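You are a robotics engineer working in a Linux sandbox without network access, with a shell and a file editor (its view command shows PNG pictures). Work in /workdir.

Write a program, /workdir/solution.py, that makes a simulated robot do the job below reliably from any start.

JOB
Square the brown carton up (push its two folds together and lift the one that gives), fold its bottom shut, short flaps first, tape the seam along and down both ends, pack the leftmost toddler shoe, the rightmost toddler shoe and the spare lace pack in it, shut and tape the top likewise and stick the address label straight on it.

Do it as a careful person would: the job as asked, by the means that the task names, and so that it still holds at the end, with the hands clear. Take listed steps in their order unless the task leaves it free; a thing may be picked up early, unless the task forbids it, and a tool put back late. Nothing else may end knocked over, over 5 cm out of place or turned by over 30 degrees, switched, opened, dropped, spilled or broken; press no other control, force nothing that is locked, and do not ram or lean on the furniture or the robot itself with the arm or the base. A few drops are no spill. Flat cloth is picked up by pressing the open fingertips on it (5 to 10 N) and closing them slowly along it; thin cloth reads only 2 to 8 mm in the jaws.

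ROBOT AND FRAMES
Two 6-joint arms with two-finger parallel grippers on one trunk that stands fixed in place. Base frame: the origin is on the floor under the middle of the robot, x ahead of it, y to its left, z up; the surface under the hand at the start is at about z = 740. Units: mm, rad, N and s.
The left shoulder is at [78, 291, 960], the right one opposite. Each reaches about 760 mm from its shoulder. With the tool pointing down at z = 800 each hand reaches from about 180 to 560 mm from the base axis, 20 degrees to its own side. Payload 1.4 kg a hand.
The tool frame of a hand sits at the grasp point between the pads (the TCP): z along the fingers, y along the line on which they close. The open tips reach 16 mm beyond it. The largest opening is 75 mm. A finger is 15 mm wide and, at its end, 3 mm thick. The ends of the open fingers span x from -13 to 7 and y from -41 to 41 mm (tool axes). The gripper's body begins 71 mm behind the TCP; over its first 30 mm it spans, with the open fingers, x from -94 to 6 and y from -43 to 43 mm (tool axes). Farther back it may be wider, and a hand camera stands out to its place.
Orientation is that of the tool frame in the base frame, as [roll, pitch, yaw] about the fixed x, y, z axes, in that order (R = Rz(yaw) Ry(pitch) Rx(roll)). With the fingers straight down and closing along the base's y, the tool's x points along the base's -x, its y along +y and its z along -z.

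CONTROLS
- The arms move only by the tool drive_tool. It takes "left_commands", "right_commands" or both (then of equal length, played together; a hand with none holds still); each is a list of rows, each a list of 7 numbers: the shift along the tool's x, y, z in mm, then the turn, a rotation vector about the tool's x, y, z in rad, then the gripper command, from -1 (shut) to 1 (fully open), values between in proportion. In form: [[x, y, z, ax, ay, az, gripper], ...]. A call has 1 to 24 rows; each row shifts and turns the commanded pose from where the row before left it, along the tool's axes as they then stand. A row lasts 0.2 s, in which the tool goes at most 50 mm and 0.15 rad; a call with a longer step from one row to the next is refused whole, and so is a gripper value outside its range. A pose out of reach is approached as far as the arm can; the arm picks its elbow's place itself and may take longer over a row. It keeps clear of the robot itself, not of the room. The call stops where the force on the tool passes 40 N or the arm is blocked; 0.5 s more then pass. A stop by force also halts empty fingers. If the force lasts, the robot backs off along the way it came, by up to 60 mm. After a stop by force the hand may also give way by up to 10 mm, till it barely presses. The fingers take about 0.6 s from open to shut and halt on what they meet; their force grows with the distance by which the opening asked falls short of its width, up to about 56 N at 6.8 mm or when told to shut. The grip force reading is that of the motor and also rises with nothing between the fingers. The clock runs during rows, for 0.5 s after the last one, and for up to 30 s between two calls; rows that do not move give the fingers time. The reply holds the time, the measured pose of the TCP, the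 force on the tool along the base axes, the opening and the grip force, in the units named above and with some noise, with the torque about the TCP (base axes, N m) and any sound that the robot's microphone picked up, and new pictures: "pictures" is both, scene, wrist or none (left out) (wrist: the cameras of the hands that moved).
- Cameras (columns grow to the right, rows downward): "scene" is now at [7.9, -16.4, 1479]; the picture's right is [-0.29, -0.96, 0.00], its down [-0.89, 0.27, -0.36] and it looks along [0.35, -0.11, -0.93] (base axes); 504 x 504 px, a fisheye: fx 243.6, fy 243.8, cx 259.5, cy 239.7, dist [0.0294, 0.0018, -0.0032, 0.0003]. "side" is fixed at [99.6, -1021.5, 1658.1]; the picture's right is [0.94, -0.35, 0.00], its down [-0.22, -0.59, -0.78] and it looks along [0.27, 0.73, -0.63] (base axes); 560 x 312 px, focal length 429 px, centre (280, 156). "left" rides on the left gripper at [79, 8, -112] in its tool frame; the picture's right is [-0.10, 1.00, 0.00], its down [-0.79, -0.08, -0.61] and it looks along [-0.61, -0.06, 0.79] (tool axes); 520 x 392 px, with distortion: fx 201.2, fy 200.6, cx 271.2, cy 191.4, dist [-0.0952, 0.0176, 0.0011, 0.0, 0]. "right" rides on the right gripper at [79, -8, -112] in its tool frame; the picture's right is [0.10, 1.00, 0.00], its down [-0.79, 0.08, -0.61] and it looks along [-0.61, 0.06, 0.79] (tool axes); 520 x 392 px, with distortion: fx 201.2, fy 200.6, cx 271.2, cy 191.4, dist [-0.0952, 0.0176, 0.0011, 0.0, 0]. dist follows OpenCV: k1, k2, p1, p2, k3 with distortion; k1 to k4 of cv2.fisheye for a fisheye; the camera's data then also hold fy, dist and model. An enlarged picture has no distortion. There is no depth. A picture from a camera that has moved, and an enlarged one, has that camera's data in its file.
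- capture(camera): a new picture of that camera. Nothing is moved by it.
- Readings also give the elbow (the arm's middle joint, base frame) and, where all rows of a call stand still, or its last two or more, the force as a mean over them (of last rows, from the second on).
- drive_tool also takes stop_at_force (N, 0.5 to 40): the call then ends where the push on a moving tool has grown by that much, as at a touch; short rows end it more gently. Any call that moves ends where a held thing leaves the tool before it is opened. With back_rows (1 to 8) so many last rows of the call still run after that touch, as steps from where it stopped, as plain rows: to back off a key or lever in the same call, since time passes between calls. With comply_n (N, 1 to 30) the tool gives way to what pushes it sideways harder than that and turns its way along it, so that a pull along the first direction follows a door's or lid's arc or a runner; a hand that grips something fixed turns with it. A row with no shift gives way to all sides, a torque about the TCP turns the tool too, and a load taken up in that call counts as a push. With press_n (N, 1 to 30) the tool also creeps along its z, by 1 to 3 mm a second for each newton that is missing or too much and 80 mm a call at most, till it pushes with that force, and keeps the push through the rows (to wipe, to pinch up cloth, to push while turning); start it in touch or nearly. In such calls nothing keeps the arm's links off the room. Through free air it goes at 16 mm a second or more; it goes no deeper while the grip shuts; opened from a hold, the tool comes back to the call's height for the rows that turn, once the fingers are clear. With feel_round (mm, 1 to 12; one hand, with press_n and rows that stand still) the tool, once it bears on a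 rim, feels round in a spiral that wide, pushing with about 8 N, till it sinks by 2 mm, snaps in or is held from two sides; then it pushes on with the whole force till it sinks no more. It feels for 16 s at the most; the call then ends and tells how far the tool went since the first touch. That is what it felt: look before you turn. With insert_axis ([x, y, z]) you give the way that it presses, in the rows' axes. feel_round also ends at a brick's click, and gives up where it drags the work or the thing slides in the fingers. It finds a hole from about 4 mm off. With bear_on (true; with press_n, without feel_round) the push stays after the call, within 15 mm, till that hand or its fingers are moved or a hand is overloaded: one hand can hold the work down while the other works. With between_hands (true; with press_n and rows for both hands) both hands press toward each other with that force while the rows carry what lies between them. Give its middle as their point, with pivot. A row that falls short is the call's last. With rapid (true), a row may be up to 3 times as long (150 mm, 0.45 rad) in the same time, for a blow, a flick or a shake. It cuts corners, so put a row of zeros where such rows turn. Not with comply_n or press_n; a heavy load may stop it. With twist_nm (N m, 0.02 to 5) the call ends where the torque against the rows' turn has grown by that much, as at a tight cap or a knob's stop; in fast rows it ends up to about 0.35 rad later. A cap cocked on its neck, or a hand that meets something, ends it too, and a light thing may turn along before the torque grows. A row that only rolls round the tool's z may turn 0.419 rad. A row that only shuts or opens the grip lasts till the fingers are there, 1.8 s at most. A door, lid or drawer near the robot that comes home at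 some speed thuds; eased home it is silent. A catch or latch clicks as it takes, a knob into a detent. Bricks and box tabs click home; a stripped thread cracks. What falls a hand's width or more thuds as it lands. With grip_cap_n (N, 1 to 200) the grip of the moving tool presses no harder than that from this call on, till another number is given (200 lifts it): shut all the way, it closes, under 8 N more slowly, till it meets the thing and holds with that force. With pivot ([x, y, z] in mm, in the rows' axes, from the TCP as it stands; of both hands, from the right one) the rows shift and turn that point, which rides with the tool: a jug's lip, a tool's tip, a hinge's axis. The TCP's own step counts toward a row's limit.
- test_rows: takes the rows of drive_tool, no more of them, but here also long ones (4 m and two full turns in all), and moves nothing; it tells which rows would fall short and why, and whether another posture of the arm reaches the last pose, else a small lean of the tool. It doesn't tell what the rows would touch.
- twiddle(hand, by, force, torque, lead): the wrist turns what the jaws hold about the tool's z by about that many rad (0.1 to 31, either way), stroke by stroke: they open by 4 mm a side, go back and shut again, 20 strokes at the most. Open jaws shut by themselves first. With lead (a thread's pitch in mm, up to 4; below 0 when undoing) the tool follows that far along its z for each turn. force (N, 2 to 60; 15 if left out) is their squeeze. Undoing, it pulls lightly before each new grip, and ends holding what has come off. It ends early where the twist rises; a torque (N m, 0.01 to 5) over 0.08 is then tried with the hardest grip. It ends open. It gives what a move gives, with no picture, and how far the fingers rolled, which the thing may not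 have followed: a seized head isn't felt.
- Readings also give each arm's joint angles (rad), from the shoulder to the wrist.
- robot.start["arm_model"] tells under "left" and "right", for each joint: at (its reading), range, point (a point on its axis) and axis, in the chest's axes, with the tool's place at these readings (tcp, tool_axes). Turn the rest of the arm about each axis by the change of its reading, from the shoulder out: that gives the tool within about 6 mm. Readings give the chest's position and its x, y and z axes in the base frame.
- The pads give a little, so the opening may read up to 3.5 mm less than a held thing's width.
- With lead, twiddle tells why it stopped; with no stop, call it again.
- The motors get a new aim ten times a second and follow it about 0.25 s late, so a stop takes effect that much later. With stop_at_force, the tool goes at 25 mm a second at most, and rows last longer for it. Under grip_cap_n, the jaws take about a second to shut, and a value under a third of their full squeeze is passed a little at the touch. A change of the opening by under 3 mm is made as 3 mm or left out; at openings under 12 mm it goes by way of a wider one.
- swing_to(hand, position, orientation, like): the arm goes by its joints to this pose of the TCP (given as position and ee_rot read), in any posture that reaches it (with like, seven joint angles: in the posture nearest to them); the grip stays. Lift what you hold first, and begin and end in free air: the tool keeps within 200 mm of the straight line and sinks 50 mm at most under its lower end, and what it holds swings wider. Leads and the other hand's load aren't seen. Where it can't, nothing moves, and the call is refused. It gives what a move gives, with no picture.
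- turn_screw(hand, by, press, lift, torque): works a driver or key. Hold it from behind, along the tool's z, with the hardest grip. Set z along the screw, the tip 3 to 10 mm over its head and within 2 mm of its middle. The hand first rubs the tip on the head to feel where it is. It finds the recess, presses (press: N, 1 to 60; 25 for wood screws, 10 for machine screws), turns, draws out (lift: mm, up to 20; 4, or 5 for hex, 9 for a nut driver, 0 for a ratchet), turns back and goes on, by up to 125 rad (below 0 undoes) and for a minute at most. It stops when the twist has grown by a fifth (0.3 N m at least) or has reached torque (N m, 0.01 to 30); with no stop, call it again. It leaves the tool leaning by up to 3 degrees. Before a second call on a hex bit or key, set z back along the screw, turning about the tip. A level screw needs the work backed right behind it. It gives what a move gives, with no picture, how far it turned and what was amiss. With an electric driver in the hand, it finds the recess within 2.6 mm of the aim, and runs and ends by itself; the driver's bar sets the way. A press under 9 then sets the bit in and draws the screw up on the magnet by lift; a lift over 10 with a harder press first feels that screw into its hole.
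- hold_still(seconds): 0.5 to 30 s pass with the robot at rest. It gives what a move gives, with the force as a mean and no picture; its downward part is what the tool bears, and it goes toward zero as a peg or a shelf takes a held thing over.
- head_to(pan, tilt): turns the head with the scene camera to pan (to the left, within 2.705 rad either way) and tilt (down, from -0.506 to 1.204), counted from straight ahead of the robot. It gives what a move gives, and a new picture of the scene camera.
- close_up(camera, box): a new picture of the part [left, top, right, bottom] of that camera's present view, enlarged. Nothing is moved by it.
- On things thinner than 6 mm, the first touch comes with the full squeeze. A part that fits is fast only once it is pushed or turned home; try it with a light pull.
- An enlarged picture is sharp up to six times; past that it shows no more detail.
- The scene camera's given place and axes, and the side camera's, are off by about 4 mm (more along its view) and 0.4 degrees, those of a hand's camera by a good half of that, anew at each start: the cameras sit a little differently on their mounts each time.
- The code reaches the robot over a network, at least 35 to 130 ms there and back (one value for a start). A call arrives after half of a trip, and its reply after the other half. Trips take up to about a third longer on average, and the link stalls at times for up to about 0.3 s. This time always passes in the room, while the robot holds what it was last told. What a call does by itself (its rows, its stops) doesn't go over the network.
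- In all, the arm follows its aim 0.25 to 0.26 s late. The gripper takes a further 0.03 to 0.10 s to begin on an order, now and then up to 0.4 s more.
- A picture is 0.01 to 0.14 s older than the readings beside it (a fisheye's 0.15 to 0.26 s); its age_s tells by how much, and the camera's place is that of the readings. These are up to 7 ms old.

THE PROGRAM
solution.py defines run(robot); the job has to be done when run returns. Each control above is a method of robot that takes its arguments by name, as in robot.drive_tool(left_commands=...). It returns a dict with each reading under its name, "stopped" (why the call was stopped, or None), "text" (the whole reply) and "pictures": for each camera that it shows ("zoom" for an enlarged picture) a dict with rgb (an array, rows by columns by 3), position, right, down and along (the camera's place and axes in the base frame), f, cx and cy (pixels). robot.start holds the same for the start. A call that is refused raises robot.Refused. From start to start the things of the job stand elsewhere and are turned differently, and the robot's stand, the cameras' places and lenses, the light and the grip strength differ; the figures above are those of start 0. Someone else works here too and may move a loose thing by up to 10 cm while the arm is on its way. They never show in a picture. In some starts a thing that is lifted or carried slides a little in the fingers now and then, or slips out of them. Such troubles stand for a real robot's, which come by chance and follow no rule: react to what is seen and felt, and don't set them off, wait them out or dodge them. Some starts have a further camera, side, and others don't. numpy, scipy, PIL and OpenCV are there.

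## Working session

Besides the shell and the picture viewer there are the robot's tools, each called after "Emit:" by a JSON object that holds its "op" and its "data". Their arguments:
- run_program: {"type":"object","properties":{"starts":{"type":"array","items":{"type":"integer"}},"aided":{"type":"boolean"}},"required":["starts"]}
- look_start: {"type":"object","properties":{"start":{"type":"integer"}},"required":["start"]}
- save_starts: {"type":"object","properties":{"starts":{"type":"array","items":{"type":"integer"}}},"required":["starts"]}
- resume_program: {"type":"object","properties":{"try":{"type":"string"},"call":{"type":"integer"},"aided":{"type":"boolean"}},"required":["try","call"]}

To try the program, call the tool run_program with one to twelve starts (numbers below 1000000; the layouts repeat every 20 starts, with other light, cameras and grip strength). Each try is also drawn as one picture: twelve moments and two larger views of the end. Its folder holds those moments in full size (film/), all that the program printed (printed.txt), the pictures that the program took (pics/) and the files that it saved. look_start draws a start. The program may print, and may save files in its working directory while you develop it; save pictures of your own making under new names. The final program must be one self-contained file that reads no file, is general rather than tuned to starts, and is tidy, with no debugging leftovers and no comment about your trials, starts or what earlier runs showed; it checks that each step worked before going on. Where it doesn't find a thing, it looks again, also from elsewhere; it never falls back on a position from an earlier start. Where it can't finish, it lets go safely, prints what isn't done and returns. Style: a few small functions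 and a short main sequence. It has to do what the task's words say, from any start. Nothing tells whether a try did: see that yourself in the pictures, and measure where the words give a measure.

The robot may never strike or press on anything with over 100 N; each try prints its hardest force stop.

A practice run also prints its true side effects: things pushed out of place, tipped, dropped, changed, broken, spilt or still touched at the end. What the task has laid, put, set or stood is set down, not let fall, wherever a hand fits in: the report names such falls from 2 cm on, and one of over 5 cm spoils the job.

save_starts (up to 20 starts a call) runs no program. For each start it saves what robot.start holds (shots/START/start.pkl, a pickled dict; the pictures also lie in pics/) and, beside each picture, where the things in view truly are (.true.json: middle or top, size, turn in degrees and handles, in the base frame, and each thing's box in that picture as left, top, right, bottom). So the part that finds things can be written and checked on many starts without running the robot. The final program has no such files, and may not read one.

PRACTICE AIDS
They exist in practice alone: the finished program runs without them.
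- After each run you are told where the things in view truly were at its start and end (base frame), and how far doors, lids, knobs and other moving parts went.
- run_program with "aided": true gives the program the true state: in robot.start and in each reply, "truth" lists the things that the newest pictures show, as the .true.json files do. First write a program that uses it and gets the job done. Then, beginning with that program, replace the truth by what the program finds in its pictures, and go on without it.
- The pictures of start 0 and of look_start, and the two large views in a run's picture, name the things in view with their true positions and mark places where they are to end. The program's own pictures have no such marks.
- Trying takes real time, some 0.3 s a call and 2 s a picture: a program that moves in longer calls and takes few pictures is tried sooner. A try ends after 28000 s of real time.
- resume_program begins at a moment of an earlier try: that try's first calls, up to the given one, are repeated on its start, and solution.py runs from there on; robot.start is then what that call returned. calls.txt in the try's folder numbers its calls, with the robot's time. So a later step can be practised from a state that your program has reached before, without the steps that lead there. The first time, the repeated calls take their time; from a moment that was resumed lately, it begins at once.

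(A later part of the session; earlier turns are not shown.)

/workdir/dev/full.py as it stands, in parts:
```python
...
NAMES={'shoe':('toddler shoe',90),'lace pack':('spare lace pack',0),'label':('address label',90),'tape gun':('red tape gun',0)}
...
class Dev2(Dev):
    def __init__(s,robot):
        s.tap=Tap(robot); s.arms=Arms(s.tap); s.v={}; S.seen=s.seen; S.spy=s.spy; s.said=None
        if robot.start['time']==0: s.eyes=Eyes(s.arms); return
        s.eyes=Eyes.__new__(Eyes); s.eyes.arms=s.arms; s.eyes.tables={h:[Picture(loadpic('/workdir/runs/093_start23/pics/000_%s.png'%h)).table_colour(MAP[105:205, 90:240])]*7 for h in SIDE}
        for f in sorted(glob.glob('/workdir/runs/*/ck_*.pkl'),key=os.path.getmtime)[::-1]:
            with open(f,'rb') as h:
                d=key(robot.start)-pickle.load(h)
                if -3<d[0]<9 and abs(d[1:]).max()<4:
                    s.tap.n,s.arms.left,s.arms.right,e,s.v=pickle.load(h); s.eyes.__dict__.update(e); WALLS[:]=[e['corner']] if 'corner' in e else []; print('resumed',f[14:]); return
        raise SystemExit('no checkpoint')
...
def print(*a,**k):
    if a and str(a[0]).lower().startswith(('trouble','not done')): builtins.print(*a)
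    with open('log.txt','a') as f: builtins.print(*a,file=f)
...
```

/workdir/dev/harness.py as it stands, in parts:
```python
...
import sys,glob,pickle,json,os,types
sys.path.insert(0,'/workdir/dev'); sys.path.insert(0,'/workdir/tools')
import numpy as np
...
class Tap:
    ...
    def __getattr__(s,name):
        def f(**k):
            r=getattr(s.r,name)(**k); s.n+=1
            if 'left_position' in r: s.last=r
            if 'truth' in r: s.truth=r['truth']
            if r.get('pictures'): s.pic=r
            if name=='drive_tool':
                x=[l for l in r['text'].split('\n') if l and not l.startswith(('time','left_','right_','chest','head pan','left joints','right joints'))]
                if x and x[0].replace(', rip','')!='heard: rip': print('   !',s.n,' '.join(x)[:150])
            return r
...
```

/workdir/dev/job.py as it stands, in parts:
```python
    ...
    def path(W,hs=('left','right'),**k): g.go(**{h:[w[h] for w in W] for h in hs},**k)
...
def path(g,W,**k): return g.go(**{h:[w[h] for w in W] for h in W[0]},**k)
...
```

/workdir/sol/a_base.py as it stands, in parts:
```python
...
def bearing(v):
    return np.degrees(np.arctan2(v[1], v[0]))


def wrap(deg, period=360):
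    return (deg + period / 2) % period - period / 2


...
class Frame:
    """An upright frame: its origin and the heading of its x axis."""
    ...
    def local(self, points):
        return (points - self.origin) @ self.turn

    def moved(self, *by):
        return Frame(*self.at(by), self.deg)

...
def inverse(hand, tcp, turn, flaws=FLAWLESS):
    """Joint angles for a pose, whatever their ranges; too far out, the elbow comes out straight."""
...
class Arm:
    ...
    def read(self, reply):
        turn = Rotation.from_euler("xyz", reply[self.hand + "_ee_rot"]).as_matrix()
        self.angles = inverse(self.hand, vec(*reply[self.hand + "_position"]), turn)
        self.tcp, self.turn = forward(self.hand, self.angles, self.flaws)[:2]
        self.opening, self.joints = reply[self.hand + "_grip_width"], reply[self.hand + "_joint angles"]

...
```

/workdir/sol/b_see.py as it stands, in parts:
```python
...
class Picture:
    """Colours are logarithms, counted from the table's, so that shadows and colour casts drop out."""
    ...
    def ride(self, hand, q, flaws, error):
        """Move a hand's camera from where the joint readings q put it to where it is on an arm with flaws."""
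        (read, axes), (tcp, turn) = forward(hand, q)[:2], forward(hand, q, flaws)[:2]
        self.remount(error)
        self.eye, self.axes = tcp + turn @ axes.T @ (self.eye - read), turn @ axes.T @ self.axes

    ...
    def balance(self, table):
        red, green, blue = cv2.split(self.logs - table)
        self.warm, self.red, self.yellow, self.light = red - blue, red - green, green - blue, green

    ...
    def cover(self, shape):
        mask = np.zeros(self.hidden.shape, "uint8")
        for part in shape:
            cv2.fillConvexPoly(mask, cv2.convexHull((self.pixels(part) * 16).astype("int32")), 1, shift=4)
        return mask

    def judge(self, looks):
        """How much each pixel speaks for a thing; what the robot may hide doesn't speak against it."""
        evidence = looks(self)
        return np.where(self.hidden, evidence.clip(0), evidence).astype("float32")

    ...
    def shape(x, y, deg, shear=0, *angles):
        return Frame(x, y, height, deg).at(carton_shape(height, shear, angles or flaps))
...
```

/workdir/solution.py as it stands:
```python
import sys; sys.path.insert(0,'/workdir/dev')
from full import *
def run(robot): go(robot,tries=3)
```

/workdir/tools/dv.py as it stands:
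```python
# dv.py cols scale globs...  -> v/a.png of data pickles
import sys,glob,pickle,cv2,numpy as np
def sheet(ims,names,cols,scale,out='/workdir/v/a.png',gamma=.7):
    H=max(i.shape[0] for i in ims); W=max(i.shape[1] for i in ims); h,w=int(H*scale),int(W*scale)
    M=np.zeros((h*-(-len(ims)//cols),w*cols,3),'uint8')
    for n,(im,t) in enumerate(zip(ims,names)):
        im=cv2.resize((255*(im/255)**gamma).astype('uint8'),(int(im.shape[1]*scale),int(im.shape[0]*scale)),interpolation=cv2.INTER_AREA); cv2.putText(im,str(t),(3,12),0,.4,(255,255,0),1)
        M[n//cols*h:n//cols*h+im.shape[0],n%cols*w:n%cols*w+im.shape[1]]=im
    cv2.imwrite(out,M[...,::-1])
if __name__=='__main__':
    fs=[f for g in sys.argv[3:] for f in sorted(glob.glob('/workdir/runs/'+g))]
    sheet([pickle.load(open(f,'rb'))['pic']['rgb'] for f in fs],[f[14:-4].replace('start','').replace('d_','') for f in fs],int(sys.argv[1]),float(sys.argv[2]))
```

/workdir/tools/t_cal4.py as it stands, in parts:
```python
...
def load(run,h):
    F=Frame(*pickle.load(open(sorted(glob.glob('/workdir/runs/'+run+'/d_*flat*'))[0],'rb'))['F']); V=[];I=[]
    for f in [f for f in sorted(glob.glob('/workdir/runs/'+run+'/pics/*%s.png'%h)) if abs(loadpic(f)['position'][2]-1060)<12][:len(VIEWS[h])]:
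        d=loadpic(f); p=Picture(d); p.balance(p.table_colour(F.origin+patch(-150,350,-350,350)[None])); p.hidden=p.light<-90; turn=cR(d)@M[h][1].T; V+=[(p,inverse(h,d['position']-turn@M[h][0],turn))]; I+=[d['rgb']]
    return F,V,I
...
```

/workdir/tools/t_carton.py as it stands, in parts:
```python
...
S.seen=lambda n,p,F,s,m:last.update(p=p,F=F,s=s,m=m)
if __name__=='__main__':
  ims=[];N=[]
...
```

```bash
cd /workdir; sed -i "s/not l.startswith(('time',/not l.startswith(('stops so','time',/" dev/harness.py; cat > tools/t_wshoe.py <<'E'
"wrist views of things: picture, evidence"
import sys; sys.path.insert(0,'/workdir/dev')
from full import *
from PIL import Image
def wrist(f):
    d=pickle.load(open(f,'rb'))
    if 'dist' not in d['pic'] or 'ride' not in d: return
    h=min(SIDE,key=lambda h:np.linalg.norm(d['arms'][h][0]-d['pic']['position'])); p=Picture(d['pic']); q,fl,er,tb=d['ride'][h]; p.ride(h,q,fl,er); p.balance(np.median(tb,0)); p.hidden=p.light<-90; p.d=d; return p
if __name__=='__main__':
    O=[]
    for g in sys.argv[1:]:
      for f in sorted(glob.glob('/workdir/runs/'+g)):
        p=wrist(f)
        if not p: continue
        K=SHOE if 'shoe' in f else PACK; im=p.d['pic']['rgb'].copy()
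        for t in p.d['truth']:
            if t['name']==NAMES[K.name][0]:
                m=p.cover([Frame(*t['centre'][:2],740,t['yaw']+NAMES[K.name][1]).at(K.shape[0])]); im[m>cv2.erode(m,np.ones((3,3)))]=(255,0,0)
        cv2.putText(im,f[23:-4],(0,14),0,.5,(255,255,0)); O.append(np.vstack([im,np.dstack([(p.judge(K.looks)*120+128).astype('uint8')]*3)[:280]]))
    Image.fromarray(np.hstack(O)).resize((min(1900,520*len(O)),int(672*min(1,1900/520/len(O))))).save('/workdir/v/a.png')
E
python3 tools/t_wshoe.py '100_start109/d_3*shoe.pkl' '100_start113/d_33*shoe.pkl' '100_start140/d_3*lacepack.pkl'
```

```text
(no output)
```

View /workdir/v/a.png

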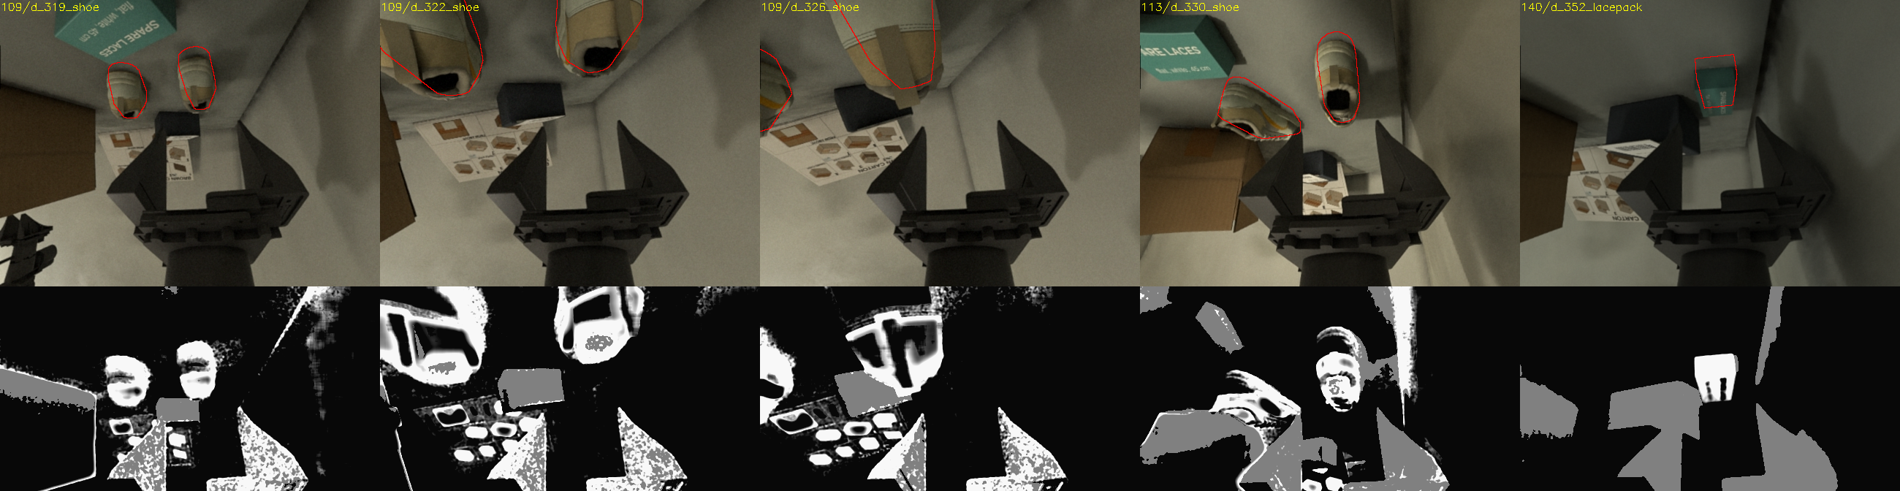

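```bash
cd /workdir; python3 - <<'E'
s=open('tools/t_wshoe.py').read()
s=s.replace("""    if 'dist' not in d['pic'] or 'ride' not in d: return
""","""    if 'dist' not in d['pic'] or 'model' in d['pic'] and d['pic']['model']=='fisheye': return
    if 'ride' not in d:
        with open(max(glob.glob(os.path.dirname(f)+'/ck_*'),key=os.path.getmtime),'rb') as h: pickle.load(h); _,l,r,e,_=pickle.load(h)
        if not e.get('tables'): return
        d['ride']={a.hand:(inverse(a.hand,*d['arms'][a.hand][:2],a.flaws),a.flaws,e['errors'][a.hand],e['tables'][a.hand]) for a in(l,r)}
""")
open('tools/t_wshoe.py','w').write(s)
E
cat > /tmp/lf.py <<'E'
import sys; sys.path.insert(0,'/workdir/tools')
from t_wshoe import *
rng=np.random.default_rng(0)
for f in sorted(glob.glob('/workdir/runs/09[3-7]*/d_[1-6]*.pkl')+glob.glob('/workdir/runs/1*/d_[1-6]*.pkl')):
    K=SHOE if 'shoe' in f else PACK if 'lacepack' in f else GUN if 'tapegun' in f else None
    p=K and wrist(f)
    if not p: continue
    n,o=NAMES[K.name]; T=[t for t in p.d['truth'] if t['name']==n and t['centre'][2]<775]
    if not T: continue
    t=max(T,key=lambda t:t['centre'][1]); u=bearing(vec(*t['centre'])-SHOULDER['left']); L=Frame(*t['centre'][:2],740,u+wrap(t['yaw']+o-u,K.period)); print(f[23:-4].ljust(20),end='')
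    for dF in((0,0,0,0),(8,-8,0,4),(45,0,0,0),(-45,0,0,0),(0,40,0,0)):
        G=L.moved(*dF[:3]); v,m=p.fit(K.looks,lambda *v:[Frame(*v).at(q) for q in K.shape],vec(*G.origin,L.deg+dF[3]),vec(10,10,4,4),trust=12)
        print('%3d %3d %3d %3d m%d'%(*L.local(v[:3]).round(),round(v[3]-L.deg),100*m),end=' |')
    print()
E
python3 /tmp/lf.py; grep -h near runs/09[3-7]*/log.txt runs/100*/log.txt | tr -d '\n'
```

```text
23/d_494_tapegun     -1 -10  -9   0 m88 | -1 -10 -10   0 m89 | -1 -10 -10   0 m89 | -1 -10  -9   0 m88 | -1 -10  -9   0 m89 |
108/d_219_tapegun    -7   2 -11  -1 m85 | -7   2 -12  -1 m86 | 58  20   3   9 m54 | -7   2 -10  -1 m85 | -7   2 -13  -1 m86 |
108/d_221_tapegun    -6   2 -11  -1 m88 | -6   2 -12   0 m89 | -6   2 -11   0 m88 | -6   2 -12   0 m89 | -6   2 -11   0 m88 |
108/d_345_shoe        3  -2   3   3 m70 |  6  -2   0   3 m69 | 50 -10   2   3 m61 | -2  -2   8   1 m71 |  0   0   6   4 m70 |
108/d_362_shoe        0  -6   3  -2 m75 |  2  -5   2  -2 m75 |  7  -5  -2  -5 m74 | -3  -6   6  -2 m75 |  1  -5   3  -2 m75 |
108/d_366_shoe       -3  -4  10  -5 m68 |  2   0   5   3 m65 | 48  -7   2   4 m63 | -7  -3  14  -3 m70 |  2   0   5   2 m65 |
108/d_382_lacepack    8  -2   0  -1 m84 |  8  -2   1  -2 m84 |  9  -2  -1  -2 m84 |  6  -2   2  -2 m84 |  8  -2   1  -1 m84 |
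108/d_508_tapegun    -6   2 -12  -1 m88 | -6   2 -13  -1 m89 | -6   2 -12  -1 m88 | -6   2 -13  -1 m89 | -6   2 -13  -1 m89 |
109/d_196_tapegun     3  -2  -4  -1 m88 |  3  -2  -5  -1 m88 |  3  -2  -5   0 m88 |  3  -2  -4  -1 m88 |  3  -2  -5  -1 m88 |
109/d_319_shoe        9   0   3   3 m69 | 12   0   2   4 m68 | 14  -1   1   3 m68 |  0   0  10   1 m69 |  5   0   6   2 m69 |
109/d_322_shoe        4   0   4  -2 m57 |  8   0   3  -4 m57 | 12   0   1  -7 m57 | -3  -1   6   2 m56 |-11  -2   8   6 m55 |
109/d_326_shoe       85  14   4   1 m37 | 85  14   3   1 m37 | 94  15  -1  -1 m37 |-91  13 -11   2 m0 |-72  38 -17   1 m21 |
113/d_209_tapegun     6  -8  -8   1 m88 |  6  -8  -8   1 m88 |  6  -8  -8   1 m88 |  6  -8  -8   1 m88 |  5  -8  -7   0 m88 |
113/d_330_shoe       12   1   2  -6 m56 | 11   1   0  -4 m56 | 41   1  -5   0 m55 | 12   1   0  -5 m56 |-16  78 -22  16 m45 |
113/d_346_shoe        3  -1   4   1 m67 |  4   0   4   2 m67 | 38  -2  -4   8 m71 |  3  -1   5   1 m67 | 32   1   1   9 m71 |
113/d_364_lacepack    2  -1   7   0 m81 |  2  -1   8   1 m81 |  3  -1   7   0 m81 |  1  -1   9   0 m82 |  2  -1   9   0 m82 |
113/d_380_lacepack    1  -1  11   0 m82 |  1  -1  11   1 m82 |  1  -1  10   0 m82 |  1  -1  11   0 m82 |  1  -1  11   0 m82 |
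113/d_396_lacepack    1  -1  10   0 m82 |  2  -1  10   0 m82 |  3  -1   8   1 m81 |  1  -1  11   1 m82 |  1  -1  10   0 m82 |
113/d_512_tapegun     5  -9  -8   1 m89 |  5  -9  -8   1 m89 |  5  -9  -8   1 m89 |  4  -9  -8   1 m89 |  5  -9  -8   1 m89 |
140/d_194_tapegun    -3  -2  -6  -1 m89 | -3  -2  -6  -1 m89 | -3  -2  -6  -1 m89 | -4  -3  -5  -1 m89 | -3  -2  -6  -1 m89 |
140/d_316_shoe        0  -4   7   0 m78 |  0  -4   7   0 m78 |  1  -5   6   0 m77 | -1  -4   8  -1 m78 | -2  -4  11   0 m79 |
140/d_333_shoe       -2  -4   9   2 m80 | -2  -3  10   3 m80 | -2  -3   9   3 m80 | -3  -3  11   3 m81 | -4   0  13   6 m80 |
140/d_352_lacepack   10  -3   9  -1 m81 | 10  -3   8  -1 m80 | 17  -2   3  -1 m77 |  8  -3  10  -1 m81 | 10  -3   9  -1 m81 |
140/d_480_tapegun    -3  -2  -4  -1 m89 | -3  -2  -4  -1 m89 | -3  -2  -5  -1 m89 | -3  -2  -4  -1 m89 | -3  -2  -4  -1 m89 |
146/d_196_tapegun    -5  -1   0  -1 m87 | -4  -1   0  -1 m87 | -4  -1   0  -1 m87 | -4  -1   0  -1 m87 | -5  -1  -1  -1 m87 |
146/d_198_tapegun    -6   1   0  -1 m89 | -6   1   0  -1 m89 | -5   1   0  -1 m89 | -6   1   0  -1 m89 | -6   1   0  -1 m89 |
146/d_338_shoe       -6   1  10  -1 m74 | -7   1  10  -1 m74 | -5   1   8  -1 m73 | -6   1  10  -1 m74 | -7   2  12  -1 m74 |
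146/d_356_shoe       -5   3   4   5 m65 | -4   3   2   6 m64 | -3   2   1   5 m64 | -8   1   7   2 m64 | -5   5   2   7 m64 |
146/d_374_lacepack   -1  -2   5   0 m81 | -1  -3   5   1 m81 |  0  -2   3   0 m80 | -2  -2   7   0 m81 | -1  -2   5   0 m81 |
146/d_495_tapegun    -6   0  -1  -1 m89 | -7   0  -1  -1 m89 | -7   0  -2  -1 m89 | -7   0  -1  -1 m89 | -6   0  -1  -1 m89 |
   near [ 2. -6.  1.] 0.88   near [ 9. -5. -2.] 0.88   near [ 3. -6.  2.] 0.88   near [ 8. -1.  2.] 0.87   near [14. -0. -2.] 0.88   near [ 8. -7.  2.] 0.87   near [ 8. -6. -0.] 0.88   near [ 2. -1.  4.] 0.87   near [ 4. -3. -0.] 0.87
```

```bash
cd /workdir; cat > /tmp/lf.py <<'E'
import sys; sys.path.insert(0,'/workdir/tools')
from t_wshoe import *
for f in sorted(glob.glob('/workdir/runs/09[3-7]*/d_[1-6]*shoe.pkl')+glob.glob('/workdir/runs/1*/d_[1-6]*shoe.pkl')):
    K=SHOE; p=wrist(f)
    if not p or '109/d_32' in f: continue
    n,o=NAMES[K.name]; T=[t for t in p.d['truth'] if t['name']==n and t['centre'][2]<775]
    t=max(T,key=lambda t:t['centre'][1]); u=bearing(vec(*t['centre'])-SHOULDER['left']); L=Frame(*t['centre'][:2],740,u+wrap(t['yaw']+o-u,K.period)); print(f[23:-9].ljust(10),end='')
    E=cv2.morphologyEx(np.where(p.hidden,0,K.looks(p)),cv2.MORPH_CLOSE,np.ones((13,13)))
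    for dF in((0,0,0,0),(8,-8,0,4),(45,0,0,0),(90,0,0,0),(-45,0,0,0),(-90,0,0,0),(0,70,0,0)):
        G=L.moved(*dF[:3]); v,m=p.fit(lambda p:E,lambda *v:[Frame(*v).at(q) for q in K.shape],vec(*G.origin,L.deg+dF[3]),vec(12,12,4,4),trust=12)
        print('%3d %3d %3d %3d m%d'%(*L.local(v[:3]).round(),round(v[3]-L.deg),100*m),end='|')
    print()
E
python3 /tmp/lf.py
```

```text
108/d_345   3  -2   3   2 m80|  4  -2   2   3 m79|  9  -3  -3   4 m78|  7  -2  -1   4 m79| -3  -2   9   1 m81| -7  -1  14   0 m82| -2  -1   8   2 m81|
108/d_362  -2  -7   3  -3 m84| -1  -7   3  -3 m84|  5  -6  -1  -6 m83|  5  -5   0  -4 m83| -7  -7   9  -1 m84| -6  -8   6  -3 m83| -3  -6   5  -2 m84|
108/d_366  -7  -3  14  -4 m81|  4   0   3   3 m75| -3  -4   9  -5 m78| 50  -4  -8  10 m69| -8  -3  14  -5 m81| -9  -2  15  -4 m81| -5  -3  11  -4 m79|
109/d_319   9   0   4   3 m74| 10   0   3   3 m74| 14   0   1   4 m74| 19  -1  -2   5 m73|  3  -1   8   2 m75| -9  -2  16  -6 m76|  7   0   5   3 m74|
113/d_330   8  -1   1  -1 m63|  8  -1   1  -1 m63| 41  -1  -4   7 m68| 43   0  -6   8 m68|  8  -1   1  -1 m63|  7  -1   2  -2 m62| 47  96  -9  18 m2|
113/d_346   3  -1   5   0 m72|  4  -1   3   1 m71| 34  -2  -7   9 m70| 37  -1  -7  10 m70|  2  -1   5   0 m72|  1  -1   7   1 m72| 30   0  -2  10 m69|
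140/d_316   0  -4   7   1 m81|  0  -4   8   2 m81|  3  -5   3   1 m79|  0  -4   6   2 m80| -3  -4  13   0 m82| -3  -4  13   0 m82| -3  -4  12   1 m82|
140/d_333  -5  -1  15   6 m81| -5   0  15   6 m81| -4  -2  12   3 m80| -3   0  12   7 m80| -4  -2  13   4 m80| -6   0  17   6 m81| -4   0  12   7 m80|
146/d_338  -6   1   9  -1 m76| -7   1  10  -1 m76| -7   1  10  -1 m76| -5   1   8  -2 m75| -8   2  13   0 m76| -9   2  14   0 m76| 23 127 -26  15 m25|
146/d_356  -5   3   4   5 m72| -5   3   4   6 m72| -5   4   3   6 m72| -4   3   2   6 m71|-11   0  12   0 m72| -6   3   5   6 m72| -6   4   4   7 m72|
```

```bash
cd /workdir; grep -E '! 3(63|65|71|81) ' runs/100_start113/log.txt; grep -E '^   (left|right)' runs/100_start113/log.txt; sed -n '361,400p' runs/100_start113/calls.txt | grep -v drive | tr '\n' ';'; python3 - <<'E'
import sys; sys.path.insert(0,'/workdir/dev')
from full import *
np.set_printoptions(precision=2)
for f in sorted(glob.glob('runs/100_start113/d_3[6-9]*.pkl')):
    d=pickle.load(open(f,'rb')); a=d['arms']['left']; print(f[18:],a[0].round(),a[1][:,2],a[1][:,0],d['ride']['left'][0],[t['centre'] for t in d['truth'] if 'pack' in t['name']])
E
python3 tools/dv.py 5 0.7 '100_start113/d_3[6-9]*pack.pkl' '100_start113/d_3[6-9]*spy.pkl' '100_start146/d_30[3-9]*.pkl' '100_start146/d_31[0-9]*.pkl' '100_start146/d_59*left.pkl'
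```

```text
   ! 363 left hand out of reach, approached as far as the arm can: row 9 (row 9: the arm would meet the robot's body; short by 3.0 mm and 0.0 rad)
   ! 365 left hand out of reach, approached as far as the arm can: row 2 (row 2: the arm would meet the robot's body; short by 8.0 mm and 0.017 rad)
   ! 371 left hand out of reach, approached as far as the arm can: row 10 (row 10: joint 4 at its end (1 is at the shoulder); short by 8.0 mm and 0.035 rad)
   ! 381 stops so far: 1, the hardest at 40 N stopped in row 8 (left hand): the force on the tool passed its limit at 40 N (the readings are from after the sto
   left -0.0 1.8 0.1 1.0 0.6 -2.3 7.7 -7.6 11.0 1.3 -1.0 0.96
   right 1.0 0.7 0.2 2.0 -0.4 -0.9 13.3 -9.6 -10.7 1.0 -1.1 0.93
361 670.0 s close_up;364 676.5 s capture;367 683.2 s close_up;372 691.8 s swing_to;377 697.6 s close_up;380 704.2 s capture;382 706.8 s close_up;388 716.0 s swing_to;393 721.7 s close_up;396 728.3 s capture;d_360_spy.pkl [ 228.  297. 1044.] [ 0.17 -0.   -0.99] [-0.99 -0.   -0.17] [-0.06 -0.4   1.9   1.43  1.53 -0.01] [[221.0, 252.0, 754.0]]
d_361_box.pkl [ 228.  297. 1044.] [ 0.17 -0.   -0.99] [-0.99 -0.   -0.17] [-0.06 -0.4   1.9   1.43  1.53 -0.01] [[221.0, 252.0, 754.0]]
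d_364_lacepack.pkl [217. 245. 838.] [ 0.03  0.06 -1.  ] [-0.52 -0.85 -0.07] [ 0.12 -0.24  2.66  0.67  1.6   1.18] [[221.0, 252.0, 754.0]]
d_367_spy.pkl [219. 245. 827.] [ 0.02  0.06 -1.  ] [-0.51 -0.86 -0.06] [ 0.11 -0.17  2.66  0.61  1.6   1.18] [[221.0, 252.0, 754.0]]
d_377_box.pkl [ 230.  300. 1046.] [ 0.17  0.   -0.99] [-0.99  0.   -0.17] [-0.07 -0.39  1.89  1.44  1.53 -0.03] [[221.0, 252.0, 754.0]]
d_380_lacepack.pkl [221. 252. 834.] [ 0.03  0.06 -1.  ] [-0.51 -0.86 -0.07] [ 0.07 -0.21  2.66  0.63  1.6   1.14] [[221.0, 252.0, 754.0]]
d_382_spy.pkl [223. 255. 766.] [-0.05  0.04 -1.  ] [-0.47 -0.88 -0.01] [0.03 0.18 2.7  0.27 1.57 1.15] [[221.0, 252.0, 754.0]]
d_393_box.pkl [ 229.  300. 1043.] [ 0.19  0.   -0.98] [-0.98 -0.   -0.19] [-0.07 -0.41  1.91  1.42  1.53 -0.03] [[221.0, 252.0, 754.0]]
d_396_lacepack.pkl [221. 252. 835.] [ 0.04  0.06 -1.  ] [-0.51 -0.86 -0.07] [ 0.07 -0.22  2.66  0.63  1.6   1.14] [[221.0, 252.0, 754.0]]
```

View /workdir/v/a.png

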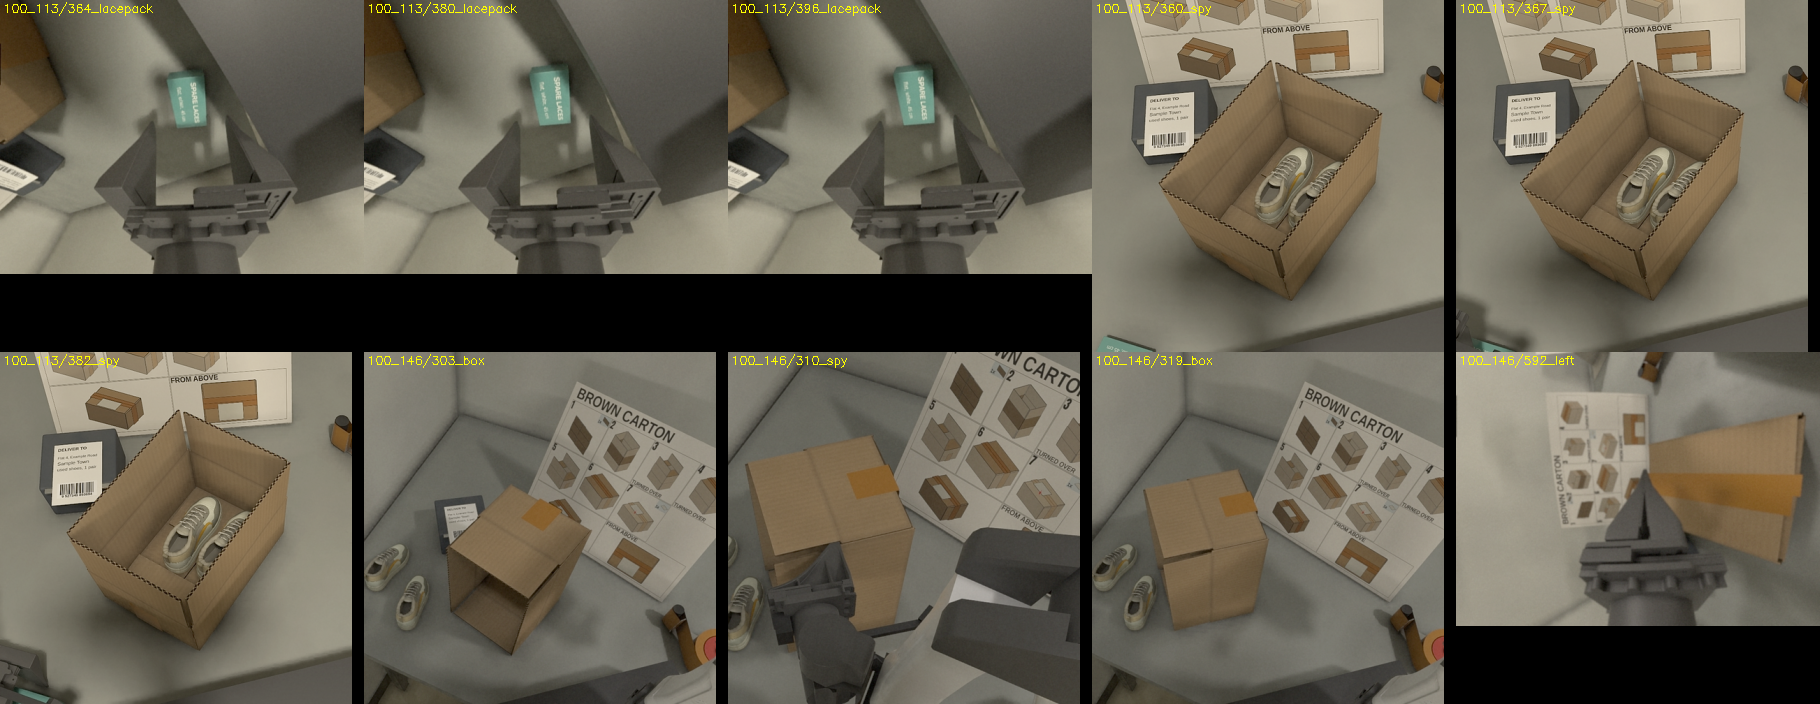

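```bash
cd /workdir && wc -l sol/*.py && cat sol/a_base.py
```

```text
  363 sol/a_base.py
  415 sol/b_see.py
  185 sol/c_flat.py
  305 sol/d_box.py
  196 sol/e_tape.py
   72 sol/f_pack.py
  103 sol/g_label.py
   71 sol/h_run.py
 1710 total
"""Set up, tape, pack, shut and label a carton with two arms. Units: mm, N, degrees (joints in rad)."""
import re
from collections import namedtuple
from contextlib import suppress

import cv2
import numpy as np
from scipy.ndimage import correlate
from scipy.optimize import least_squares, minimize
from scipy.spatial.transform import Rotation

TABLE = 740.0
X, Y, Z = np.eye(3)
NIL = np.zeros(3)
TIP = np.array([-3.0, 0.0, 13.0])    # middle of the shut fingertips, tool axes

# The tool's point `at` is to be at `point` and push with `push` there; jaw is the opening (None: as it is).
Goal = namedtuple("Goal", "point turn jaw push at", defaults=(None, NIL, TIP))


class Trouble(Exception):
    """A step did not work."""


# ---------------------------------------------------------------- geometry

def vec(*values):
    return np.array(values, float)


def unit(v):
    return v / np.linalg.norm(v)


def sin(deg):
    return np.sin(np.radians(deg))


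def cos(deg):
    return np.cos(np.radians(deg))


def heading(deg):
    return vec(cos(deg), sin(deg), 0)


def bearing(v):
    return np.degrees(np.arctan2(v[1], v[0]))


def wrap(deg, period=360):
    return (deg + period / 2) % period - period / 2


def spin(axis, deg):
    """Matrix of a turn about a unit axis."""
    k = np.array([[0, -axis[2], axis[1]], [axis[2], 0, -axis[0]], [-axis[1], axis[0], 0]])
    return np.eye(3) + sin(deg) * k + (1 - cos(deg)) * k @ k


def turn_between(one, other):
    return Rotation.from_matrix(one.T @ other).as_rotvec()


def tool(fingers, camera):
    """Tool axes from the way that the fingers point and the side that the camera is on."""
    z = unit(fingers)
    x = unit(camera - z * (camera @ z))
    return np.c_[x, np.cross(z, x), z]


def slant(toward, deg):
    """Straight down, swung by deg toward a level direction."""
    return toward * sin(deg) - Z * cos(deg)


class Frame:
    """An upright frame: its origin and the heading of its x axis."""

    def __init__(self, x, y, z, deg):
        self.origin, self.deg, self.turn = vec(x, y, z), deg, spin(Z, deg)

    def at(self, points):
        return self.origin + np.asarray(points) @ self.turn.T

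    def local(self, points):
        return (points - self.origin) @ self.turn

    def moved(self, *by):
        return Frame(*self.at(by), self.deg)

    def toward(self, other, part):
        return Frame(*self.origin + (other.origin - self.origin) * part, self.deg + (other.deg - self.deg) * part)

    def apart(self, other):
        """About how far the corners of a carton go from one frame to the other."""
        return np.hypot(*(other.origin - self.origin)[:2]) + 2.5 * abs(other.deg - self.deg)

    def goal(self, point, turn, jaw=None, push=NIL, at=TIP):
        return Goal(self.at(point), self.turn @ turn, jaw, self.turn @ push, at)


def grid(*axes):
    return np.stack(np.meshgrid(*axes, indexing="ij"), -1).reshape(-1, len(axes)).astype(float)


def patch(x0, x1, y0, y1, z=0):
    """Points all over a level rectangle."""
    return grid(np.linspace(x0, x1, 2 + int(x1 - x0) // 25), np.linspace(y0, y1, 2 + int(y1 - y0) // 25), [z])


# ---------------------------------------------------------------- arms

SIDE = {"left": 1, "right": -1}
SHOULDER = {"left": vec(60, 300, 960), "right": vec(60, -300, 960)}
UPPER_ARM, FOREARM, FOREARM_BEND, WRIST = 264.0, np.hypot(245, 60), np.arctan2(60, 245), 74.0
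WRIST_TO_TCP = vec(44, 0, 166.3)
HAND_CORNERS = np.r_[[vec(79, 0, -114)], grid([-90, 2], [-39, 39], [-86])]     # the camera and the gripper's body
PLATE_CORNER = vec(165, 430, 860)
WALLS = []        # frames of the walls that have been seen; the room lies to the right of their x axes
HANGING = np.diag([-1.0, 1.0, -1.0])
LOW = vec(-2.58, -1.53, 0.40, -1.53, 0.04, -2.05)
HIGH = vec(3.01, 2.05, 3.05, 1.53, 3.10, 2.05)
STIFFNESS = vec(80, 80, 80, 10, 10, 10)               # N m / rad
FRICTION = vec(5, 10, 9, 7, 7, 6) / 1000              # how far a moving joint trails its command
FLAWLESS = np.zeros(11)       # an arm's flaws: what its joint readings are off by, and the shift and tilt of its foot


def foot(hand, flaws):
    """Where an arm's first joint is, and how it is tilted."""
    return SHOULDER[hand] + flaws[6:9], spin(X, flaws[9]) @ spin(Y, flaws[10])


def forward(hand, q, flaws=FLAWLESS):
    """TCP, tool axes, and a point and the direction of each joint's axis."""
    k, d, (base, tilt) = SIDE[hand], np.degrees(q) + flaws[:6], foot(hand, flaws)
    swivel = tilt @ spin(Z, -k * d[0])
    shoulder = base + swivel @ (20 * X)
    elbow = shoulder + swivel @ spin(Y, d[1]) @ (UPPER_ARM * Z)
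    knuckle = elbow + swivel @ spin(Y, d[1] + d[2] - 90) @ vec(245, 0, 60)
    pitched = swivel @ spin(Y, d[1] + d[2] + d[3] - 180)
    wrist = knuckle - pitched @ (WRIST * Z)
    yawed = pitched @ spin(X, k * (d[4] - 90))
    turn = yawed @ spin(Z, k * d[5]) @ HANGING
    points = np.array([base, shoulder, elbow, knuckle, wrist, wrist])
    axes = np.array([-k * tilt[:, 2], swivel[:, 1], swivel[:, 1], swivel[:, 1], k * pitched[:, 0], k * yawed[:, 2]])
    return wrist + turn @ WRIST_TO_TCP, turn, points, axes


def inverse(hand, tcp, turn, flaws=FLAWLESS):
    """Joint angles for a pose, whatever their ranges; too far out, the elbow comes out straight."""
    base, tilt = foot(hand, flaws)
    k, wrist = SIDE[hand], (tcp - turn @ WRIST_TO_TCP - base) @ tilt
    swivel = bearing(wrist)
    m = spin(Z, -swivel) @ tilt.T @ turn @ HANGING
    pitch = np.arctan2(m[0, 2], m[2, 2])
    out, up = np.hypot(*wrist[:2]) - 20 + WRIST * np.sin(pitch), wrist[2] + WRIST * np.cos(pitch)
    span = np.clip(np.hypot(out, up), 20, UPPER_ARM + FOREARM - 1e-3)
    lift = np.arctan2(out, up) - np.arccos((UPPER_ARM**2 + span**2 - FOREARM**2) / (2 * UPPER_ARM * span))
    elbow = np.pi + FOREARM_BEND - np.arccos((UPPER_ARM**2 + FOREARM**2 - span**2) / (2 * UPPER_ARM * FOREARM))
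    return vec(-k * np.radians(swivel), lift, elbow, wrap(pitch - lift - elbow + np.pi, 2 * np.pi),
               np.pi / 2 - k * np.arcsin(np.clip(m[1, 2], -1, 1)), k * np.arctan2(m[1, 0], m[1, 1])) - np.radians(flaws[:6])


def arm_balls(tcp, turn, points):
    """Middles and radii of balls round the elbow, the wrist and the hand."""
    return np.r_[points[2:5], tcp + HAND_CORNERS @ turn.T], vec(80, 55, 52, 33, 17, 17, 17, 17)


def outside(beyond):
    """How far points are from a block, by how far they are beyond its faces."""
    return np.linalg.norm(beyond.clip(0), axis=1) + beyond.max(1).clip(None, 0)


def overlaps(tcp, turn, points):
    """By how much an arm comes too near to the head's mast, the plate that it stands on, and the walls."""
    links = np.r_[np.linspace(points[2], points[3], 5), points[4:5]]
    balls, radii = arm_balls(tcp, turn, points)
    gaps = outside(np.c_[balls[:, 0], abs(balls[:, 1]), balls[:, 2]] - PLATE_CORNER) - radii
    return vec(101 - np.hypot(links[:, 0] + 35, links[:, 1]).min(), -gaps.min(),
               *[(wall.local(balls)[:, 1] + radii).max() for wall in WALLS]).clip(0)


def posture(hand, goal, flaws=FLAWLESS):
    """Joint angles for a goal; near a limit the tool leans about its point as little as needed."""
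    q, low, high = inverse(hand, goal.point - goal.turn @ goal.at, goal.turn, flaws), LOW + 0.06, HIGH - 0.06
    if (q > low).all() and (q < high).all() and not overlaps(*forward(hand, q, flaws)[:3]).any():
        return q

    def miss(q):
        tcp, turn, points, _ = forward(hand, q, flaws)
        return np.r_[tcp + turn @ goal.at - goal.point, 15 * turn_between(goal.turn, turn), overlaps(tcp, turn, points) / 3]
    fit = least_squares(miss, np.clip(q, low + 0.05, high - 0.05), bounds=(low, high), xtol=1e-5)
    if np.linalg.norm(fit.fun[:3]) > 8:
        raise Trouble(f"the {hand} hand can't reach {goal.point.round()}")
    return fit.x


def lean(hand, goal):
    """By how many degrees the tool has to lean to get to a goal."""
    try:
        return np.degrees(np.linalg.norm(turn_between(goal.turn, forward(hand, posture(hand, goal))[1])))
    except Trouble:
        return 180


def jacobian(hand, q, at):
    """Metres that the tool's point `at` moves for each rad of each joint."""
    tcp, turn, points, axes = forward(hand, q)
    return np.cross(axes, tcp + turn @ at - points).T / 1000


class Arm:
    """What one soft arm has been told, and what it takes to make it land or push where it should."""

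    def __init__(self, hand, reading):
        self.hand, self.flaws = hand, FLAWLESS
        self.read(reading)
        self.jaw = np.clip(self.opening, 0, 75)
        self.load = (NIL, 0.0)        # where a held thing's weight acts (tool axes), and how much
        self.source = None            # the goal at which it was taken
        self.restart()

    def read(self, reply):
        turn = Rotation.from_euler("xyz", reply[self.hand + "_ee_rot"]).as_matrix()
        self.angles = inverse(self.hand, vec(*reply[self.hand + "_position"]), turn)
        self.tcp, self.turn = forward(self.hand, self.angles, self.flaws)[:2]
        self.opening, self.joints = reply[self.hand + "_grip_width"], reply[self.hand + "_joint angles"]

    def restart(self):
        self.goal = Goal(self.place(), self.turn)
        self.wish = self.told = self.angles
        self.rub, self.trim = np.zeros(6), NIL

    def place(self, at=TIP):
        return self.tcp + self.turn @ at

    def miss(self):
        return self.goal.point - self.place(self.goal.at)

    def aim(self, goal):
        """Joint command for a goal: its posture, plus what the push, the load and the friction take."""
        q = posture(self.hand, goal, self.flaws)
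        torque = jacobian(self.hand, q, goal.at).T @ (goal.push + self.trim)
        torque += jacobian(self.hand, q, self.load[0]).T @ (Z * self.load[1])
        wish = q + torque / STIFFNESS
        self.rub = np.clip(self.rub + (wish - self.wish) / 0.006, -1, 1)
        self.goal, self.wish, self.jaw = goal, wish, self.jaw if goal.jaw is None else goal.jaw
        return np.clip(wish + self.rub * FRICTION, LOW + 0.01, HIGH - 0.01)

    def line_to(self, goal, count):
        """Goals on the straight way to a goal, turned as the joints would have it."""
        start, end = posture(self.hand, self.goal, self.flaws), posture(self.hand, goal, self.flaws)
        tcp, turn = forward(self.hand, start, self.flaws)[:2]
        return [goal._replace(point=point, turn=forward(self.hand, q, self.flaws)[1]) for point, q in
                zip(np.linspace(tcp + turn @ goal.at, goal.point, count + 1), np.linspace(start, end, count + 1))][1:-1] + [goal]

    def rows_to(self, q, count):
        poses = [forward(self.hand, self.told + (q - self.told) * i / count)[:2] for i in range(count + 1)]
        return [[*(r0.T @ (p1 - p0)), *turn_between(r0, r1), self.jaw / 37.5 - 1]
                for (p0, r0), (p1, r1) in zip(poses, poses[1:])]

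    def strain(self):
        """The force that the arm spends on top of the goal's push, by how far it is off."""
        j = jacobian(self.hand, self.angles, self.goal.at)
        return self.trim + np.linalg.solve(j / STIFFNESS @ j.T, self.miss() / 1000)

    def learn(self, most):
        trim = 0.25 * self.trim + 0.75 * self.strain()
        self.trim = trim * min(1, most / (np.linalg.norm(trim) + 1e-9))


class Arms:
    def __init__(self, robot):
        self.robot = robot
        self.left, self.right = Arm("left", robot.start), Arm("right", robot.start)
        self.heard, self.astray = "", set()

    def __getitem__(self, hand):
        return getattr(self, hand)

    def call(self, name, **arguments):
        try:
            reply = getattr(self.robot, name)(**arguments)
        except self.robot.Refused as refusal:
            raise Trouble(f"{name} was refused: {refusal}")
        if "left_position" in reply:
            self.left.read(reply)
            self.right.read(reply)
        return reply

    def drive(self, rows, **options):
        self.heard = ""
        for first in range(0, len(next(iter(rows.values()))), 24):
            commands = {f"{hand}_commands": np.array(r[first:first + 24]).tolist() for hand, r in rows.items()}
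            reply = self.call("drive_tool", pictures="none", **commands, **options)
            self.heard += reply["text"].partition("heard:")[2]
            short = [float(mm) for mm in re.findall(r"short by ([\d.]+) mm", reply["text"])]
            if reply["stopped"] or short:
                self.astray |= rows.keys()
            if reply["stopped"] or sum(short) > 12:
                for hand in rows:
                    self[hand].restart()
                raise Trouble(reply["stopped"] or "an arm fell short")

    def regain(self):
        """Rows count from the last command, so an arm that fell short of one is given it anew."""
        while self.astray:
            arm = self[self.astray.pop()]
            tcp, turn = forward(arm.hand, arm.told)[:2]
            self.call("swing_to", hand=arm.hand, position=tcp.tolist(), like=list(arm.joints),
                      orientation=Rotation.from_matrix(turn).as_euler("xyz").tolist())

    def move(self, *steps, speed=30, wait=0, trim=0):
        """Go through steps, each {hand: Goal}, at speed mm a row. With trim, what was missed at the end
        is made up for in the following moves, by so many newtons at most."""
        hands = [hand for hand in SIDE if any(hand in step for step in steps)]
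        rows = {hand: [] for hand in hands}
        for hand in hands if not trim else ():
            self[hand].trim = NIL
        for step in steps:
            aims = {h: self[h].aim(step[h]) if h in step else self[h].told for h in hands}
            count = 1
            while True:
                part = np.array([self[h].rows_to(aims[h], count) for h in hands])
                over = max(np.linalg.norm(part[..., :3], axis=2).max() / speed,
                           np.linalg.norm(part[..., 3:6], axis=2).max() / min(0.145, 0.03 + speed / 250))
                if over <= 1:
                    break
                count = max(count + 1, int(count * over))
            for hand, more in zip(hands, part):
                rows[hand] += more.tolist()
                self[hand].told = aims[hand]
        for hand in hands:
            rows[hand] += [[0] * 6 + rows[hand][-1][6:]] * wait
        self.drive(rows)
        for hand in hands if trim else ():
            self[hand].learn(trim)

    def travel(self, step, speed=45):
        """Go a long way in free air."""
        lines = {hand: self[hand].line_to(goal, 7) for hand, goal in step.items()}
        self.move(*[dict(zip(lines, goals)) for goals in zip(*lines.values())], speed=speed)

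    def settle(self, step, speed=20, within=2.5):
        """Go to a step in free air and correct the landing."""
        for hand in step:
            self[hand].trim = NIL
        for _ in range(3):
            self.move(step, speed=speed, trim=4)
            if all(np.linalg.norm(self[hand].miss()) < within for hand in step):
                break

    def shift(self, speed=20, **by):
        """Shift hands from their last goals, and stop pushing."""
        self.move({h: self[h].goal._replace(point=self[h].goal.point + d, push=NIL) for h, d in by.items()},
                  speed=speed)

    def grip(self, hand, jaw, most=200):
        """Open or shut the jaws where the hand is, and tell the opening."""
        self[hand].jaw = jaw
        self.drive({hand: [[0] * 6 + [jaw / 37.5 - 1]] * 3}, grip_cap_n=most)
        return self[hand].opening
```

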